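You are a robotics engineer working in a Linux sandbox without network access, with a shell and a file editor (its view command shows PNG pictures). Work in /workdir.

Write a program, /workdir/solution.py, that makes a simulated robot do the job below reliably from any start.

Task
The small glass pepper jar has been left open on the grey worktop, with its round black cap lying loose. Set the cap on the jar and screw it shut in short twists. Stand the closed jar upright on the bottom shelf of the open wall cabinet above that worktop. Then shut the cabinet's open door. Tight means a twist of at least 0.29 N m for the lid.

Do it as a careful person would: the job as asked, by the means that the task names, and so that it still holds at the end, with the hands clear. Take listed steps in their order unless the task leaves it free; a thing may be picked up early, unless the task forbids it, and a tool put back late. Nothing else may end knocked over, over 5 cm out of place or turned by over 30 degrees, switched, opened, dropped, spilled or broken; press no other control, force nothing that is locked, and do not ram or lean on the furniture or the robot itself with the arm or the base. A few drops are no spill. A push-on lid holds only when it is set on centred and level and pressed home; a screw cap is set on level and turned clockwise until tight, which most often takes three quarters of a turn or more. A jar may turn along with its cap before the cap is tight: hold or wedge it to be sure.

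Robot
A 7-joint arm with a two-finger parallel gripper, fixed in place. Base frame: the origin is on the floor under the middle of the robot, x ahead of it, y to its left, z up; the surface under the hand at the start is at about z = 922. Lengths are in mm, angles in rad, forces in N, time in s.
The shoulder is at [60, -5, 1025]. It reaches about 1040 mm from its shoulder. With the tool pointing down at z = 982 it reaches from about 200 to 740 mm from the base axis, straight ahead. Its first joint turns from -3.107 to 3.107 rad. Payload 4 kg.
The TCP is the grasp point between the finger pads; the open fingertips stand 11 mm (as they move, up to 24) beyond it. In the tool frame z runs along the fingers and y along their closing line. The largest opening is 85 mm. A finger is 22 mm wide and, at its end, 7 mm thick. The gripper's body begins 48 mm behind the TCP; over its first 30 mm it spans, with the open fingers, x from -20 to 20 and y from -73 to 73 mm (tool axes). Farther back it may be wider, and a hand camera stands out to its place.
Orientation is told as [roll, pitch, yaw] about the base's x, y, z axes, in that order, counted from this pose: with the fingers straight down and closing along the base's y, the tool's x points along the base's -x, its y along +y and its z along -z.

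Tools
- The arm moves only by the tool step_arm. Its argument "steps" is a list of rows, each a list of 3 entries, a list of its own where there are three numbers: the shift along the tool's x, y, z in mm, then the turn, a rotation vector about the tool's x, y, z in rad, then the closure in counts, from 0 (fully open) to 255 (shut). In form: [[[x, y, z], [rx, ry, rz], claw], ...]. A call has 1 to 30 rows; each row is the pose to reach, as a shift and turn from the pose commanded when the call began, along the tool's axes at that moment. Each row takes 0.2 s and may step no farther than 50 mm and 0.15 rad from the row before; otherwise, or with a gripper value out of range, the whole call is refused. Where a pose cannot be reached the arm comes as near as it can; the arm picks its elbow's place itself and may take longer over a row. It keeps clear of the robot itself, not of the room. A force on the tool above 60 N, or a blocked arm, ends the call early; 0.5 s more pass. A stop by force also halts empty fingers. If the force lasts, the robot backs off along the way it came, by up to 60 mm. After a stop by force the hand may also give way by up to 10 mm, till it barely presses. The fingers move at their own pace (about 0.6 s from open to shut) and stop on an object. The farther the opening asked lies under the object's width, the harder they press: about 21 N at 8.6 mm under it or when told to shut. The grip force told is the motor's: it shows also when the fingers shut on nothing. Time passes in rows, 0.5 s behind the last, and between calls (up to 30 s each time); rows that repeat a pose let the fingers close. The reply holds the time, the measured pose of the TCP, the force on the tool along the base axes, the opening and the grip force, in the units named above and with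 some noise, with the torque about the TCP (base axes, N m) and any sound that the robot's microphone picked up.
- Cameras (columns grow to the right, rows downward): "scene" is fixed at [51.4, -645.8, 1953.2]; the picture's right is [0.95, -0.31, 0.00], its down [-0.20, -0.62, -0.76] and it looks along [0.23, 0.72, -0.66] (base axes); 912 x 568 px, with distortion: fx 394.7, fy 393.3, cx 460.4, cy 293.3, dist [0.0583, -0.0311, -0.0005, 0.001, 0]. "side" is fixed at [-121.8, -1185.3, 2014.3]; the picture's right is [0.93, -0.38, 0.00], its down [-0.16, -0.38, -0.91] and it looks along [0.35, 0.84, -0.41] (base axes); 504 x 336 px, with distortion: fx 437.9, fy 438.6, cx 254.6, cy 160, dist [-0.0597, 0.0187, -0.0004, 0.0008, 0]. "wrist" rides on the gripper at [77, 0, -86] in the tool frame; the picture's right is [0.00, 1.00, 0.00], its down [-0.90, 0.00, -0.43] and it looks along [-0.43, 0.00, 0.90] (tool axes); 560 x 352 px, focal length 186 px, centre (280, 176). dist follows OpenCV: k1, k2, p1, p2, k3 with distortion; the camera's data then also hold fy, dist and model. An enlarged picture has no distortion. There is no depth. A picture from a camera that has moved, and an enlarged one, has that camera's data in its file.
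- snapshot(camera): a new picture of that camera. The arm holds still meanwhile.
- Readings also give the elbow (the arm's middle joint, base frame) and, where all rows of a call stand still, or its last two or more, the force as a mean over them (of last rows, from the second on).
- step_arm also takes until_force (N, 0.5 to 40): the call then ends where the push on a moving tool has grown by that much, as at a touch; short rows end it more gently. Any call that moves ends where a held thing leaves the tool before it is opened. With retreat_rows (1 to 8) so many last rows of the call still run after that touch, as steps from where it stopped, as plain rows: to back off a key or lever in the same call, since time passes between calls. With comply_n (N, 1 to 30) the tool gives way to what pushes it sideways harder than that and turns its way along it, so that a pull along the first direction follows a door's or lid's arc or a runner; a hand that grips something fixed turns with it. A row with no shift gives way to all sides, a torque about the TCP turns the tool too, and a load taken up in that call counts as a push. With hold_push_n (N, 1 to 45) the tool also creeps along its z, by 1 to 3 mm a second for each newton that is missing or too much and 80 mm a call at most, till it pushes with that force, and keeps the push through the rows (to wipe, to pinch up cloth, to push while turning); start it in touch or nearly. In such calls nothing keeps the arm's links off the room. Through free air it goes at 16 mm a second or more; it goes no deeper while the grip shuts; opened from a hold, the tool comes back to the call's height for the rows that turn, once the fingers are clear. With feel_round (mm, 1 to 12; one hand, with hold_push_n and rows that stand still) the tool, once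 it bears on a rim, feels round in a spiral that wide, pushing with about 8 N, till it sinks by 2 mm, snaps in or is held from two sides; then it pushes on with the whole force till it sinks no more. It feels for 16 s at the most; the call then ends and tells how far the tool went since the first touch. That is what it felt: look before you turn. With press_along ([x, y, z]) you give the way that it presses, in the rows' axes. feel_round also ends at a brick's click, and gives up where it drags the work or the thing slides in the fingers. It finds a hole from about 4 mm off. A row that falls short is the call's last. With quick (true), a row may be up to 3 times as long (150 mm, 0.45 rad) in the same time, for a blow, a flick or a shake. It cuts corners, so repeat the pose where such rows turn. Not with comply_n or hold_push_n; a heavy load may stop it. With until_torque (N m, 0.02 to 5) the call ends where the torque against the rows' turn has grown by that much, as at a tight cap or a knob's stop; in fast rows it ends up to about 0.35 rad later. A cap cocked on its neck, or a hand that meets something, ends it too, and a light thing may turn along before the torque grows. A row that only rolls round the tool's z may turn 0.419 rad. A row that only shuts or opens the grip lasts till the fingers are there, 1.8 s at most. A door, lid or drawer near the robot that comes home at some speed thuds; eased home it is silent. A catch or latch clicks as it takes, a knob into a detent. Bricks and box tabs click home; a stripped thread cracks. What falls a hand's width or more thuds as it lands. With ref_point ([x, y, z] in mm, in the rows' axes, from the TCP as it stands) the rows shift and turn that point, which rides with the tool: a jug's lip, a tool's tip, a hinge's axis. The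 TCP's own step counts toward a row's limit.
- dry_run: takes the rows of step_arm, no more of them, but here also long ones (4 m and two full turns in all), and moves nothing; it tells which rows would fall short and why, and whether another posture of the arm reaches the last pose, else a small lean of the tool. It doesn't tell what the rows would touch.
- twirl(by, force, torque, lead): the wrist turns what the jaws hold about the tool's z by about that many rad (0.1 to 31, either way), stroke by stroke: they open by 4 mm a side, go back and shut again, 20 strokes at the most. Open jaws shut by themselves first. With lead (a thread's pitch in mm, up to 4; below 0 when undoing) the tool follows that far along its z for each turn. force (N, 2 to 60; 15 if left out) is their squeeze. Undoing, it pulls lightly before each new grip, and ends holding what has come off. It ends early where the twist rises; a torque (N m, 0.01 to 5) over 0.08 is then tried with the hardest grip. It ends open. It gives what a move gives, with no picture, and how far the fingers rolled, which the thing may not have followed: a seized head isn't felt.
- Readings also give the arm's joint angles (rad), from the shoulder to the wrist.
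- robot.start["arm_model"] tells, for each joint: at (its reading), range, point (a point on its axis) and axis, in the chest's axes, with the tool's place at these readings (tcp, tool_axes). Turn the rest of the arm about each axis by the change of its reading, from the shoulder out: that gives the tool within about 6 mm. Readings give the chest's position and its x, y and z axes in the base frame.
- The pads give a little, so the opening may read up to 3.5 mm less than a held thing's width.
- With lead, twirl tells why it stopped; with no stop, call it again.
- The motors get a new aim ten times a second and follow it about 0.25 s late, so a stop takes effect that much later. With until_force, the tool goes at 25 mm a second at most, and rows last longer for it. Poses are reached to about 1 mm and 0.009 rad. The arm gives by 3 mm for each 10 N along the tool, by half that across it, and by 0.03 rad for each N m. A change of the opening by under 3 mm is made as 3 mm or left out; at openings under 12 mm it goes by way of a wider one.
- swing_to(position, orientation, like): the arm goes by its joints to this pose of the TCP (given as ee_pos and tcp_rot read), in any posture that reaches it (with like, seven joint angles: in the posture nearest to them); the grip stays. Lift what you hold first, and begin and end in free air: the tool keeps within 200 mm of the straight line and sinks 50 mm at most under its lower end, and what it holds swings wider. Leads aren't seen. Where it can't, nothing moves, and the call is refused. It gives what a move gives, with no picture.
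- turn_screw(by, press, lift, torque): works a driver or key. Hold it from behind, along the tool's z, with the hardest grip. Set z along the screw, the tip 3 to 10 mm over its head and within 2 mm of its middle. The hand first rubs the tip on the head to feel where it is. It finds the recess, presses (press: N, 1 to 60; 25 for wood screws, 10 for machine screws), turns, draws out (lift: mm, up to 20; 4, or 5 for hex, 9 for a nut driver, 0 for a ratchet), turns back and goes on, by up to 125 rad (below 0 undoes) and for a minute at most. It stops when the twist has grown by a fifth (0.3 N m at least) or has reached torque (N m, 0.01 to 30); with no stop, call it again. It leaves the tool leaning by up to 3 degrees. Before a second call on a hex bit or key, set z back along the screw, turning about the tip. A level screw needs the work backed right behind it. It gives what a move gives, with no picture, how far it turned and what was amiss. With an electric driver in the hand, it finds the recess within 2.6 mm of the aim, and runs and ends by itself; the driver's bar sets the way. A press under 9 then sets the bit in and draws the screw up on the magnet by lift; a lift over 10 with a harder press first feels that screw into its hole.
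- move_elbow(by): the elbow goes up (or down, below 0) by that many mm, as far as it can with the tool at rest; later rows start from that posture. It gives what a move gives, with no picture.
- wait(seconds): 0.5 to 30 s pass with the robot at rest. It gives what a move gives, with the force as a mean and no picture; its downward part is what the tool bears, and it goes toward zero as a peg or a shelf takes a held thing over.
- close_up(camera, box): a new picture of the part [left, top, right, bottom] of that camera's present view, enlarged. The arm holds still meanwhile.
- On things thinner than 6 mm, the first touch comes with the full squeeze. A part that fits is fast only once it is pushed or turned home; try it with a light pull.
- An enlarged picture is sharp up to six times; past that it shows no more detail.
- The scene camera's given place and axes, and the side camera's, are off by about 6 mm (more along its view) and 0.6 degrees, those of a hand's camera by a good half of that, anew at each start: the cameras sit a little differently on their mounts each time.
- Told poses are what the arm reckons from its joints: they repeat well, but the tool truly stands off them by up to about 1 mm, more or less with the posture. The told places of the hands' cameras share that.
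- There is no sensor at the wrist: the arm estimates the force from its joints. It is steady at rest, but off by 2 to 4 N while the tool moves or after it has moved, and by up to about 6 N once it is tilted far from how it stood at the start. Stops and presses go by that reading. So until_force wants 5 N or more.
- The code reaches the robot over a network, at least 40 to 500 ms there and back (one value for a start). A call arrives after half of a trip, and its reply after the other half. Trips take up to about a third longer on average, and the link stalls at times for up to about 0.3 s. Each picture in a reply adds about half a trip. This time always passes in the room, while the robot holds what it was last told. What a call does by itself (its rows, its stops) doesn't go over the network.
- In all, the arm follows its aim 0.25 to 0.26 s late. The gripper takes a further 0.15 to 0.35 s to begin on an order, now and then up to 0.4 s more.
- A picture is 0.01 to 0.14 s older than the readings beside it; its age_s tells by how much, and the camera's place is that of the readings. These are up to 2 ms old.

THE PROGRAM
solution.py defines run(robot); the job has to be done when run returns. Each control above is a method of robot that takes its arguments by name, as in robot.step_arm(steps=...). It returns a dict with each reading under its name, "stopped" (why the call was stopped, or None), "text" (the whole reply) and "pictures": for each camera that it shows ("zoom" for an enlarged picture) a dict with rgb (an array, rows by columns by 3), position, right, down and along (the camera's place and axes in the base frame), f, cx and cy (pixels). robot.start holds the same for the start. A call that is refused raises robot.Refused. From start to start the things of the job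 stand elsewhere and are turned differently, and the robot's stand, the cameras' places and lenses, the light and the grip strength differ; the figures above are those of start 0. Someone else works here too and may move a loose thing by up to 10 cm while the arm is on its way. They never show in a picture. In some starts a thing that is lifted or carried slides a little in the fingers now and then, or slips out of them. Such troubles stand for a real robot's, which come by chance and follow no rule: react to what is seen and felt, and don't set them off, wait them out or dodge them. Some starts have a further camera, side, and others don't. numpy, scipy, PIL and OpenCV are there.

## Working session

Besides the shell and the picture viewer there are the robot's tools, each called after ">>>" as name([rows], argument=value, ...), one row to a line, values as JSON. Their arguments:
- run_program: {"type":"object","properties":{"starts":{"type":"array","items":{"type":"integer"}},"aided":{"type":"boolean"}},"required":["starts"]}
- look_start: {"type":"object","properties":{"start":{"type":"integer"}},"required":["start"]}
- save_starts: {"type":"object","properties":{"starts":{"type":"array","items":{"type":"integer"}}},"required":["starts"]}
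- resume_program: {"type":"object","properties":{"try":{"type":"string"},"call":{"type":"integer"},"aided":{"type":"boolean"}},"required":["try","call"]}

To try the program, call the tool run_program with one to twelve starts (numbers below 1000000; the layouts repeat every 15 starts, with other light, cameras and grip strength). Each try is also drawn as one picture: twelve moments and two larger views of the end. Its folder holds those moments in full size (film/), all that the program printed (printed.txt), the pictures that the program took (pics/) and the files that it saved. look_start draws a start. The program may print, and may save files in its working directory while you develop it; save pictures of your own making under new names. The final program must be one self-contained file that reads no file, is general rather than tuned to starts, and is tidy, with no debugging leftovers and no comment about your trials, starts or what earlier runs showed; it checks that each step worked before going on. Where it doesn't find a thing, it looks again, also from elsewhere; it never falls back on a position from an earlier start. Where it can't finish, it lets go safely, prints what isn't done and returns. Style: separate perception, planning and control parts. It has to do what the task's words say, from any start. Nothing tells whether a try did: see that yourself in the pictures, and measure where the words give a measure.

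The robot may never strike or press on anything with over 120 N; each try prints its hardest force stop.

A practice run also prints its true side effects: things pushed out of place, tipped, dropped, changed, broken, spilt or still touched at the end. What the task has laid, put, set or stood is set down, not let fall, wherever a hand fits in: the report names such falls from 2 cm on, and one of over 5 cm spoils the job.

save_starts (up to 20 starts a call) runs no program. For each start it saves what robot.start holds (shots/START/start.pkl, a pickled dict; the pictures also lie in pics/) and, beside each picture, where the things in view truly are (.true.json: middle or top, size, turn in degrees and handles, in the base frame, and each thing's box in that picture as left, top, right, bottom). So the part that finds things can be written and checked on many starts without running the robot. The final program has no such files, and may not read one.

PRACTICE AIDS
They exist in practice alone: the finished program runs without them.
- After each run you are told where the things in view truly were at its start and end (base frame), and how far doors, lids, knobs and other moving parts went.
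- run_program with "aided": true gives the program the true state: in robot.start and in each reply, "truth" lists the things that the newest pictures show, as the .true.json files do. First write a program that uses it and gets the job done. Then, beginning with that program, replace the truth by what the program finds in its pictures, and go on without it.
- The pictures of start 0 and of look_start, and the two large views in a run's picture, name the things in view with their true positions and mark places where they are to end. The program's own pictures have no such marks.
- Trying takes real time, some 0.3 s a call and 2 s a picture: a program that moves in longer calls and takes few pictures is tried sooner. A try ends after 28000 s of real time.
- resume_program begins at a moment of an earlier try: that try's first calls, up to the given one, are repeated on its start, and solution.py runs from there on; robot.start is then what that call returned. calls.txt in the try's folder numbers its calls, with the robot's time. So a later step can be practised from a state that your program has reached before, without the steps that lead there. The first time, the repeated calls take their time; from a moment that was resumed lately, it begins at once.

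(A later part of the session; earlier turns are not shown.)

```bash
cd /workdir && sed -n '1130,1636p' solution.py
```

```text
        return bool(why)

    def through(self, poses, **options):
        here = self.aim
        return self.step([(here.rot.T @ (pose.pos - here.pos), turn_between(here.rot, pose.rot))
                          for pose in poses], **options)

    def move(self, goal, pace=45.0):
        """Go straight to a pose, starting and ending gently. The pace is in mm a row."""
        here = self.aim
        shift, spin = goal.pos - here.pos, turn_between(here.rot, goal.rot)
        count = int(1.5 * max(np.linalg.norm(shift) / pace, np.linalg.norm(spin) / 0.14)) + 1
        share = np.arange(1, count + 1) / count
        poses = [between(here, goal, k ** 2 * (3 - 2 * k)) for k in share]
        for first in range(0, count, 30):
            self.through(poses[first:first + 30])

    def settle(self, goal):
        """Go to a pose and correct what is left of the error."""
        self.move(goal)
        for _ in range(3):
            if (np.linalg.norm(self.aim.pos - goal.pos) < 0.3
                    and np.linalg.norm(turn_between(self.aim.rot, goal.rot)) < 0.005):
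                break
            self.move(goal)

    def feel(self, shift, force=TOUCH, pace=3.0):
        """Go slowly by a shift until something is touched. Tells whether it was."""
        here = self.aim
        pace = max(pace, np.linalg.norm(shift) / 29)
        return self.through(straight_line(here, shifted(here, shift), pace, 1), until_force=force)

    def press(self, push, roll=0.0):
        """One step toward standing level and pushing straight down with this force."""
        rot = self.pose.rot
        shift = 0.09 * rot.T @ at_height(self.force, 0)
        shift[2] += np.clip(0.3 * (push - self.force[2]), -3, 4.5)
        self.step([(shift, 0.7 * rot.T @ np.cross(rot[:, 2], -UP) + roll * UP)], pressing=True)

    def bear_down(self, push):
        """Press down, step by step, till the push has this force."""
        for _ in range(20):
            if abs(self.force[2] - push) < 1.5:
                return
            self.press(push)

    def twist(self, angle, rows, **options):
        """Roll the tool about its z, keeping up its push. Tells whether an asked stop came."""
        return self.step([(np.zeros(3), angle * k / rows * UP) for k in range(1, rows + 1)],
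                         pressing=True, **options)

    def ease_off(self):
        """Take the push off, and all that the arm has given by, while the tool stays put."""
        self.move(self.pose, 6)

    def set_down(self, depth):
        """Lower what is held, by this much at most, till it bears twice at one height. Let go."""
        lowest, touches = self.pose.pos[2] - depth, [np.inf]
        while len(touches) < 3 or touches[-2] - touches[-1] > 2:
            if not self.feel((lowest - self.pose.pos[2]) * UP, pace=2):
                raise Trouble("what is held found nothing to stand on")
            touches.append(self.pose.pos[2])
        self.grip(OPEN)

    def grip(self, claw):
        self.claw = claw
        self.step([STILL] * 2)

    def holds(self, radius, leeway=3.0):
        """Whether the fingers are shut on a thing of this radius."""
        def fits():
            return self.claw == SHUT and abs(self.width - (2 * radius - 0.5)) < leeway

        if fits() and self.reading["grip_force"] < 8:
            self.step([STILL])
        return fits()

    def swing(self, posture, pose):
        angles = Rotation.from_matrix(pose.rot @ TOOL_AT_ZERO).as_euler("xyz")
        self.reading = self.robot.swing_to(position=pose.pos.tolist(), orientation=angles.tolist(),
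                                           like=posture.tolist())
        self.aim = between(pose, self.pose, 0.3)
        if self.reading["stopped"] or np.linalg.norm(self.pose.pos - pose.pos) > 15:
            raise Trouble(self.reading["stopped"] or "a swing fell short")

    def move_elbow(self, by):
        self.reading = self.robot.move_elbow(by=float(by))
        if self.reading["stopped"]:
            raise Trouble(self.reading["stopped"])


TIGHT = 0.29
BRISK_PUSH, FIRM_PUSH = 48.0, 56.0
BRISK_TWISTS, MOST_TWISTS = 4, 8
PALM_Z = WORKTOP_Z + CLOSED_HEIGHT - PALM_DEPTH


class Stage(IntEnum):
    """How far the job has come."""
    OPEN, CAPPED, SCREWED, TIGHTENED, TESTED, AT_SHELF, SHELVED, DONE = range(8)


class Job:
    """The steps of the job. Each raises Trouble if it finds that it did not work."""

    def __init__(self, robot):
        self.hand, self.eyes, self.arm = Hand(robot), Eyes(robot), Kinematics(robot.start)
        self.kitchen = self.planner = None
        self.jar = self.cap = self.lying_yaw = None
        self.stage, self.tight, self.upset = Stage.OPEN, False, False
        self.twists, self.failed_looks, self.way_back = 0, 0, []

    # ---- getting about

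    def look(self):
        return self.eyes.look(self.hand.width)

    def radial(self, place):
        return bearing(place - self.arm.shoulder[:2])

    def swing_part(self, goal, halvings=2):
        """One straight swing of the joints. If it is refused: its halves, and at last rows."""
        start = self.hand.posture
        try:
            self.hand.swing(goal, self.arm.pose(goal))
        except self.hand.robot.Refused:
            if halvings:
                self.swing_part((start + goal) / 2, halvings - 1)
                self.swing_part(goal, halvings - 1)
            else:
                self.hand.move(self.arm.pose(goal))

    def swing(self, goal):
        """Take the empty hand to a posture along a free route, anew if the arm strays from it."""
        for _ in range(5):
            start = self.hand.posture
            for posture in in_parts([start] + self.planner.route(start, goal)):
                self.swing_part(posture)
                if np.abs(self.hand.posture - posture).max() > 0.3:
                    break
            else:
                self.planner.dead_ends.clear()
                return
        raise Trouble("the arm does not keep to its route")

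    def lower_elbow(self, place):
        """Lower the elbow to a place by short steps: a long one may go round the other side."""
        for _ in range(10):
            way = place - self.arm.joints(self.hand.posture)[1]
            if way[2] > -15:
                break
            self.hand.move_elbow(max(way[2], -30))
        if np.linalg.norm(way) > 60:
            raise Trouble("the elbow is not where it has room")

    def begin(self, options, things=(), doors=None):
        """Choose one of these lists of poses and go to its first pose."""
        poses, posture = self.planner.choose(options, self.hand.posture, things, doors)
        self.swing(self.planner.raise_elbow(posture[None], poses[0], things)[0][0])
        self.lower_elbow(self.arm.joints(posture)[1])
        return poses

    def varied(self, options):
        """The options in a new order after each failed look, so as to look from elsewhere."""
        options = list(options)
        first = 2 * self.failed_looks % max(len(options), 1)
        return options[first:] + options[:first]

    def grasp(self, radius):
        self.hand.grip(SHUT)
        self.way_back = []
        if not self.hand.holds(radius):
            raise Trouble("the fingers have missed their hold")

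    def carry(self, goal, radius, pace=30):
        """Move what is held, see that it is still there, and note the way back."""
        self.hand.move(goal, pace)
        if not self.hand.holds(radius):
            raise Trouble("what was held has slipped")
        self.way_back.append(goal)

    def withdraw(self):
        """Put back what is still held, let go, and back out to where the arm can swing."""
        hand = self.hand
        if hand.holds((CAP_RADIUS + JAR_RADIUS) / 2, leeway=5.0):
            while self.way_back:
                hand.move(self.way_back.pop(), 25)
            hand.set_down(hand.pose.pos[2] - WORKTOP_Z - 12)
        hand.grip(OPEN)
        for pose in way_out(self.kitchen, hand.pose) if self.kitchen else ():
            hand.move(pose, 25)
        self.upset = False

    # ---- finding things

    @property
    def jar_shape(self):
        return OPEN_JAR if self.stage == Stage.OPEN else CLOSED_JAR

    def find_kitchen(self):
        """Find the worktop and the cabinet, if need be with the hand's camera turned."""
        hand, first = self.hand, self.hand.pose
        for spin in (0, 0.9, -0.9):
            hand.move(Pose(first.pos, turn(spin * UP) @ first.rot))
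            self.kitchen = self.eyes.find_kitchen(self.look(), self.arm.joints(hand.posture))
            if self.kitchen:
                self.planner = Planner(self.arm, self.kitchen)
                return
        raise Trouble("the worktop and the cabinet were not found")

    def survey(self):
        """Find the jar and the loose cap, from one viewpoint after another."""
        jar = cap = None
        for y, dip in SURVEYS:
            poses = self.begin([[survey_pose(self.kitchen, y + aside, dip) for aside in (0, step)]
                                for step in (130, -130)])
            view = self.look()
            self.eyes.refine_kitchen(view)
            if self.stage == Stage.OPEN:
                self.eyes.refine_door(self.arm.joints(self.hand.posture))
                seen = self.eyes.spot(view, OPEN_JAR)
            else:
                self.hand.move(poses[1])
                seen, self.lying_yaw = self.eyes.spot_closed_jar([view, self.look()])
            jar = jar if seen is None else seen
            if cap is None and self.stage < Stage.SCREWED and self.lying_yaw is None:
                cap = self.eyes.spot(view, CAP, jar=jar)
                if cap is not None:
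                    self.stage = Stage.OPEN
                elif seen is not None and self.eyes.cap_on_jar(view, jar):
                    self.stage = Stage.CAPPED
            if jar is not None and (cap is not None or self.stage != Stage.OPEN):
                self.jar, self.cap = jar, cap
                return
        raise Trouble("the jar was not found" if jar is None else "the cap was not found")

    def follow_jar(self):
        """Look at the jar again for its exact place."""
        before, self.jar = self.jar, self.eyes.locate_jar(self.look(), self.jar_shape, self.jar)
        if np.linalg.norm(self.jar - before) > 25:
            raise Trouble("the jar has moved")

    # ---- the jar on the worktop

    def take_jar(self, approach):
        """Close in on the standing jar, looking before each move, and grip it by its side."""
        hand = self.hand
        seen = self.eyes.spot(self.look(), self.jar_shape, self.jar)
        if seen is not None and np.linalg.norm(seen - self.jar) > 25:
            raise Trouble("the jar has moved")
        hand.move(approach[1])
        self.follow_jar()
        hand.move(Pose(at_height(self.jar, approach[2].pos[2]), approach[2].rot), 20)
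        self.grasp(JAR_RADIUS)

    def leave_jar(self, depth, retreat):
        """Stand the held jar on the worktop and take the hand away."""
        self.hand.set_down(depth)
        self.jar = self.hand.pose.pos[:2]
        for pose in retreat:
            self.hand.move(pose, 25)

    def bring_jar(self):
        """Move the jar, just over the worktop, to where the arm can work on it from above."""
        things = [] if self.cap is None else [(self.cap, CAP_RADIUS, CAP_HEIGHT)]
        spots = work_spots(self.planner, self.jar, self.cap)
        poses = self.begin(self.varied(carry_options(self.planner, self.jar, spots)), things)
        self.take_jar(poses[:3])
        self.carry(shifted(self.hand.pose, 7 * UP), JAR_RADIUS, 5)
        self.carry(shifted(poses[3], 7 * UP), JAR_RADIUS, 20)
        self.leave_jar(25, poses[4:])

    def stand_jar_up(self):
        """Take the closed jar that has fallen over and stand it up, or first fetch it nearer."""
        jar, yaw = self.jar, self.lying_yaw
        spots = work_spots(self.planner, jar, None)
        poses = self.begin(lying_options(self.planner, jar, yaw, spots[0]))
        self.jar, self.lying_yaw = self.eyes.locate_lying_jar(self.look(), jar)
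        if np.linalg.norm(self.jar - jar) > 25 or np.cos(self.lying_yaw - yaw) < 0.97:
            return
        grip = shifted(poses[1], at_height(self.jar - jar, 0))
        self.hand.move(shifted(grip, 50 * UP))
        self.hand.move(grip, 15)
        self.grasp(JAR_RADIUS)
        self.carry(poses[2], JAR_RADIUS)
        lean = -np.arcsin(grip.rot[2, 0])
        if lean > 0:
            poses = self.begin(standing_options(self.planner, spots, lean))
            self.way_back = []
            self.carry(poses[1], JAR_RADIUS)
        self.leave_jar(45, poses[3:])
        self.jar = self.lying_yaw = None

    # ---- the cap

    def take_cap(self):
        """Look at the cap from several sides on the way down to it, and grip it."""
        hand = self.hand
        top, grip = WORKTOP_Z + CAP_HEIGHT, WORKTOP_Z + CAP_IN_HAND[2]
        options = [[top_down(self.cap, z, self.radial(self.cap) + aside)
                    for z in (top + HOVER + 30, grip)] for aside in (0, 0.7, -0.7, 1.4, -1.4)]
        poses = self.begin(self.varied(options), [(self.jar, JAR_RADIUS, JAR_HEIGHT)])
        azimuth, views = bearing(poses[0].rot[:, 0]), []
        calibration = [] if self.eyes.calibrated else [(HOVER, 1.5), (HOVER, -1.5)]
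        for height, aside in [(HOVER + 30, 0), *calibration, (45, 0)]:
            hand.move(top_down(self.cap, top + height, azimuth + aside))
            before = self.cap
            self.cap = self.eyes.locate_cap(self.look(), before, self.jar, views)
            if np.linalg.norm(self.cap - before) > 20:
                raise Trouble("the cap has moved")
        hand.claw = WIDE_OF_CAP
        hand.settle(top_down(self.cap, grip, azimuth))
        self.grasp(CAP_RADIUS)

    def set_cap_on(self):
        """Carry the cap over the neck, see how it has slid in the fingers, and hook it on."""
        hand = self.hand
        as_taken = self.eyes.cap_in_hand(self.look(), hand.pose)
        self.carry(Pose(at_height(self.cap, RIM_Z + 65), hand.pose.rot), CAP_RADIUS)
        for _ in range(4):
            azimuth = self.radial(self.jar) + 0.5
            over = top_down(self.jar - 10 * heading(azimuth)[:2], RIM_Z + HOVER, azimuth)
            self.carry(over, CAP_RADIUS)
            view = self.look()
            slide = (self.eyes.cap_in_hand(view, hand.pose) - as_taken) * [1, 0, 1]
            mouth = CAP_IN_HAND + slide * (np.linalg.norm(slide) > 2.5)
            before, self.jar = self.jar, self.eyes.locate_jar(view, OPEN_JAR, self.jar)
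            if np.linalg.norm(self.jar - before) > 15:
                if working_room(self.planner, self.jar[None], self.cap)[0] < -15:
                    raise Trouble("the jar has moved")
                continue
            poses = hooking_poses(self.jar, azimuth, mouth)
            hand.settle(poses[0])
            touched = hand.through(poses[1:], until_force=10) or hand.feel(-20 * UP, pace=2)
            if touched and hand.holds(CAP_RADIUS) and hand.pose.pos[2] - mouth[2] < RIM_Z - 7:
                self.stage, self.cap, self.way_back = Stage.CAPPED, None, []
                return
            hand.move(shifted(hand.pose, 25 * UP), 10)
        raise Trouble("the cap does not sit on the neck")

    def spin_cap_down(self):
        """Short twists with the fingers, with a light push, till the jar turns along."""
        hand = self.hand
        if hand.claw != SHUT:
            azimuth = self.radial(self.jar) + 0.55
            self.begin([[top_down(self.jar, z, azimuth) for z in (RIM_Z + HOVER, RIM_Z)]])
            self.follow_jar()
        azimuth = self.radial(self.jar) + 0.55
        for _ in range(5):
            if hand.claw != SHUT:
                hand.claw = WIDE_OF_CAP
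                hand.settle(top_down(self.jar, WORKTOP_Z + CLOSED_HEIGHT + 7, azimuth))
                self.grasp(CAP_RADIUS)
            twist = [(np.zeros(3), [0, 0, 0.14 * k]) for k in range(1, 9)]
            hand.step([STILL] * 2 + twist, hold_push_n=10)
            hand.grip(WIDE_OF_CAP)
        hand.claw, self.stage = OPEN, Stage.SCREWED
        hand.move(top_down(self.jar, RIM_Z + HOVER, azimuth))

    def press_palm(self, push):
        """Lay the palm on the cap and press the jar to the worktop, so that it is held there."""
        hand, azimuth = self.hand, self.radial(self.jar) + 0.5
        self.begin([[top_down(self.jar, z, azimuth) for z in (RIM_Z + HOVER, PALM_Z)]])
        self.follow_jar()
        hand.move(top_down(self.jar, PALM_Z + 25, azimuth), 25)
        hand.settle(top_down(self.jar, PALM_Z + 7, azimuth))
        touched = hand.feel(-14 * UP)
        if touched:
            hand.bear_down(push)
        if not touched or abs(hand.pose.pos[2] - PALM_Z) > 6:
            self.lift_palm()
            self.stage = Stage.CAPPED
            raise Trouble("the cap is not down on the jar")

    def lift_palm(self):
        hand = self.hand
        hand.ease_off()
        hand.move(Pose(at_height(hand.pose.pos, RIM_Z + HOVER), hand.pose.rot), 30)

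    def tighten_cap(self):
        """A short twist with the palm. The first ones are brisk, the last slow and firm."""
        if self.twists < BRISK_TWISTS:
            self.press_palm(BRISK_PUSH)
            self.hand.twist(1.2, rows=3)
        else:
            self.press_palm(FIRM_PUSH)
            for _ in range(10):
                self.hand.press(FIRM_PUSH, roll=0.08)
            self.stage = Stage.TIGHTENED
        self.twists += 1
        self.lift_palm()

    def test_cap(self):
        """Twist slowly to feel whether the cap bears the asked twist. If not, tighten it more."""
        self.press_palm(FIRM_PUSH)
        self.tight = self.hand.twist(0.45, rows=30, until_torque=TIGHT + 0.02)
        self.lift_palm()
        self.stage = Stage.TESTED if self.tight or self.twists >= MOST_TWISTS else Stage.SCREWED

    # ---- the cabinet

    def shelve_jar(self):
        hand = self.hand
        poses = self.begin(self.varied(shelving_options(self.planner, self.jar)))
        self.take_jar(poses[:3])
        lifted, before, over, _ = poses[3:]
        self.carry(lifted, JAR_RADIUS)
        self.carry(before, JAR_RADIUS)
        self.stage = Stage.AT_SHELF
        self.carry(over, JAR_RADIUS)
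        hand.set_down(45)
        hand.move(shifted(hand.pose, -90 * heading(self.kitchen.yaw)), 25)
        if self.eyes.jar_on_shelf(self.look()):
            self.stage = Stage.SHELVED
        self.withdraw()

    def look_on_shelf(self):
        """See whether the jar stands on the shelf. If not, it is sought on the worktop again."""
        for dip in (0.2, 0.03):
            self.begin([shelf_poses(self.kitchen, dip)[:1]])
            if self.eyes.jar_on_shelf(self.look()):
                self.stage = Stage.SHELVED
                return
        self.stage = Stage.TESTED
        raise Trouble("the jar does not stand on the shelf")

    def shut_door(self):
        """Push the door round with the shut fingers, and press it home till its catch clicks."""
        hand, kitchen = self.hand, self.kitchen
        self.planner.worktop_empty = True
        self.eyes.refine_door(self.arm.joints(hand.posture))
        angles = list(np.linspace(kitchen.door, 0, 10))
        ways = [(reach, inside) for inside in (True, False) for reach in (390, 340, 290)]
        options = [door_path(kitchen, angles, *way) for way in ways]
        hand.grip(SHUT)
        poses = self.begin(options, doors=angles[:1] * 3 + angles)
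        reach = next(way[0] for way, option in zip(ways, options) if option is poses)
        clicks = hand.clicks
        for pose in poses[1:3]:
            hand.move(pose, 30)
        hand.move(door_pose(kitchen, angles[0], 20, reach), 15)
        for part in np.split(np.linspace(kitchen.door, 0.06, 72), 3):
            hand.through([door_pose(kitchen, angle, 0, reach) for angle in part])
            kitchen.door = part[-1]
        for force in (10, 20, 40):
            touched = hand.feel(45 * heading(kitchen.yaw), force, 2)
            ajar = (poses[-1].pos - hand.pose.pos) @ heading(kitchen.yaw)
            if touched and hand.clicks > clicks:
                break
        hand.move(door_pose(kitchen, 0, 90, reach))
        seen_shut = self.eyes.door_is_shut(self.look())
        if not touched or not (hand.clicks > clicks or (seen_shut and ajar < 10)):
            raise Trouble("the door is not shut")
        self.stage = Stage.DONE

    # ---- the order of things

    def next_step(self):
        """Do what comes next, going by what is done so far."""
        if self.upset:
            self.withdraw()
        elif self.kitchen is None:
            self.find_kitchen()
        elif self.stage == Stage.SHELVED:
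            self.shut_door()
        elif self.stage == Stage.AT_SHELF:
            self.look_on_shelf()
        elif self.jar is None:
            self.survey()
        elif self.lying_yaw is not None:
            self.stand_jar_up()
        elif working_room(self.planner, self.jar[None], self.cap)[0] < -15 * (self.cap is None):
            self.bring_jar()
        elif self.stage == Stage.TESTED:
            self.shelve_jar()
        elif self.stage == Stage.TIGHTENED:
            self.test_cap()
        elif self.stage == Stage.SCREWED:
            self.tighten_cap()
        elif self.stage == Stage.CAPPED:
            self.spin_cap_down()
        else:
            self.take_cap()
            self.set_cap_on()

    def undone(self):
        """What is left of the job, in words."""
        parts = [(self.stage >= Stage.CAPPED, "the cap is not on the jar"),
                 (self.tight, f"the cap has not been felt to bear {TIGHT} N m"),
                 (self.stage >= Stage.SHELVED, "the jar is not on the shelf"),
                 (self.stage == Stage.DONE, "the door is not shut")]
        return [words for done, words in parts if not done]


def run(robot):
    job, troubles = Job(robot), 0
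    for _ in range(80):
        if job.stage == Stage.DONE or (troubles >= 10 and not job.upset) or troubles >= 14:
            break
        try:
            job.next_step()
        except (Trouble, robot.Refused) as trouble:
            print("Trouble:", trouble)
            job.upset, job.jar, troubles = True, None, troubles + 1
            job.failed_looks += isinstance(trouble, Unseen)
    undone = job.undone()
    print("Not done: " + "; ".join(undone) + "." if undone else "The job is done.")
```

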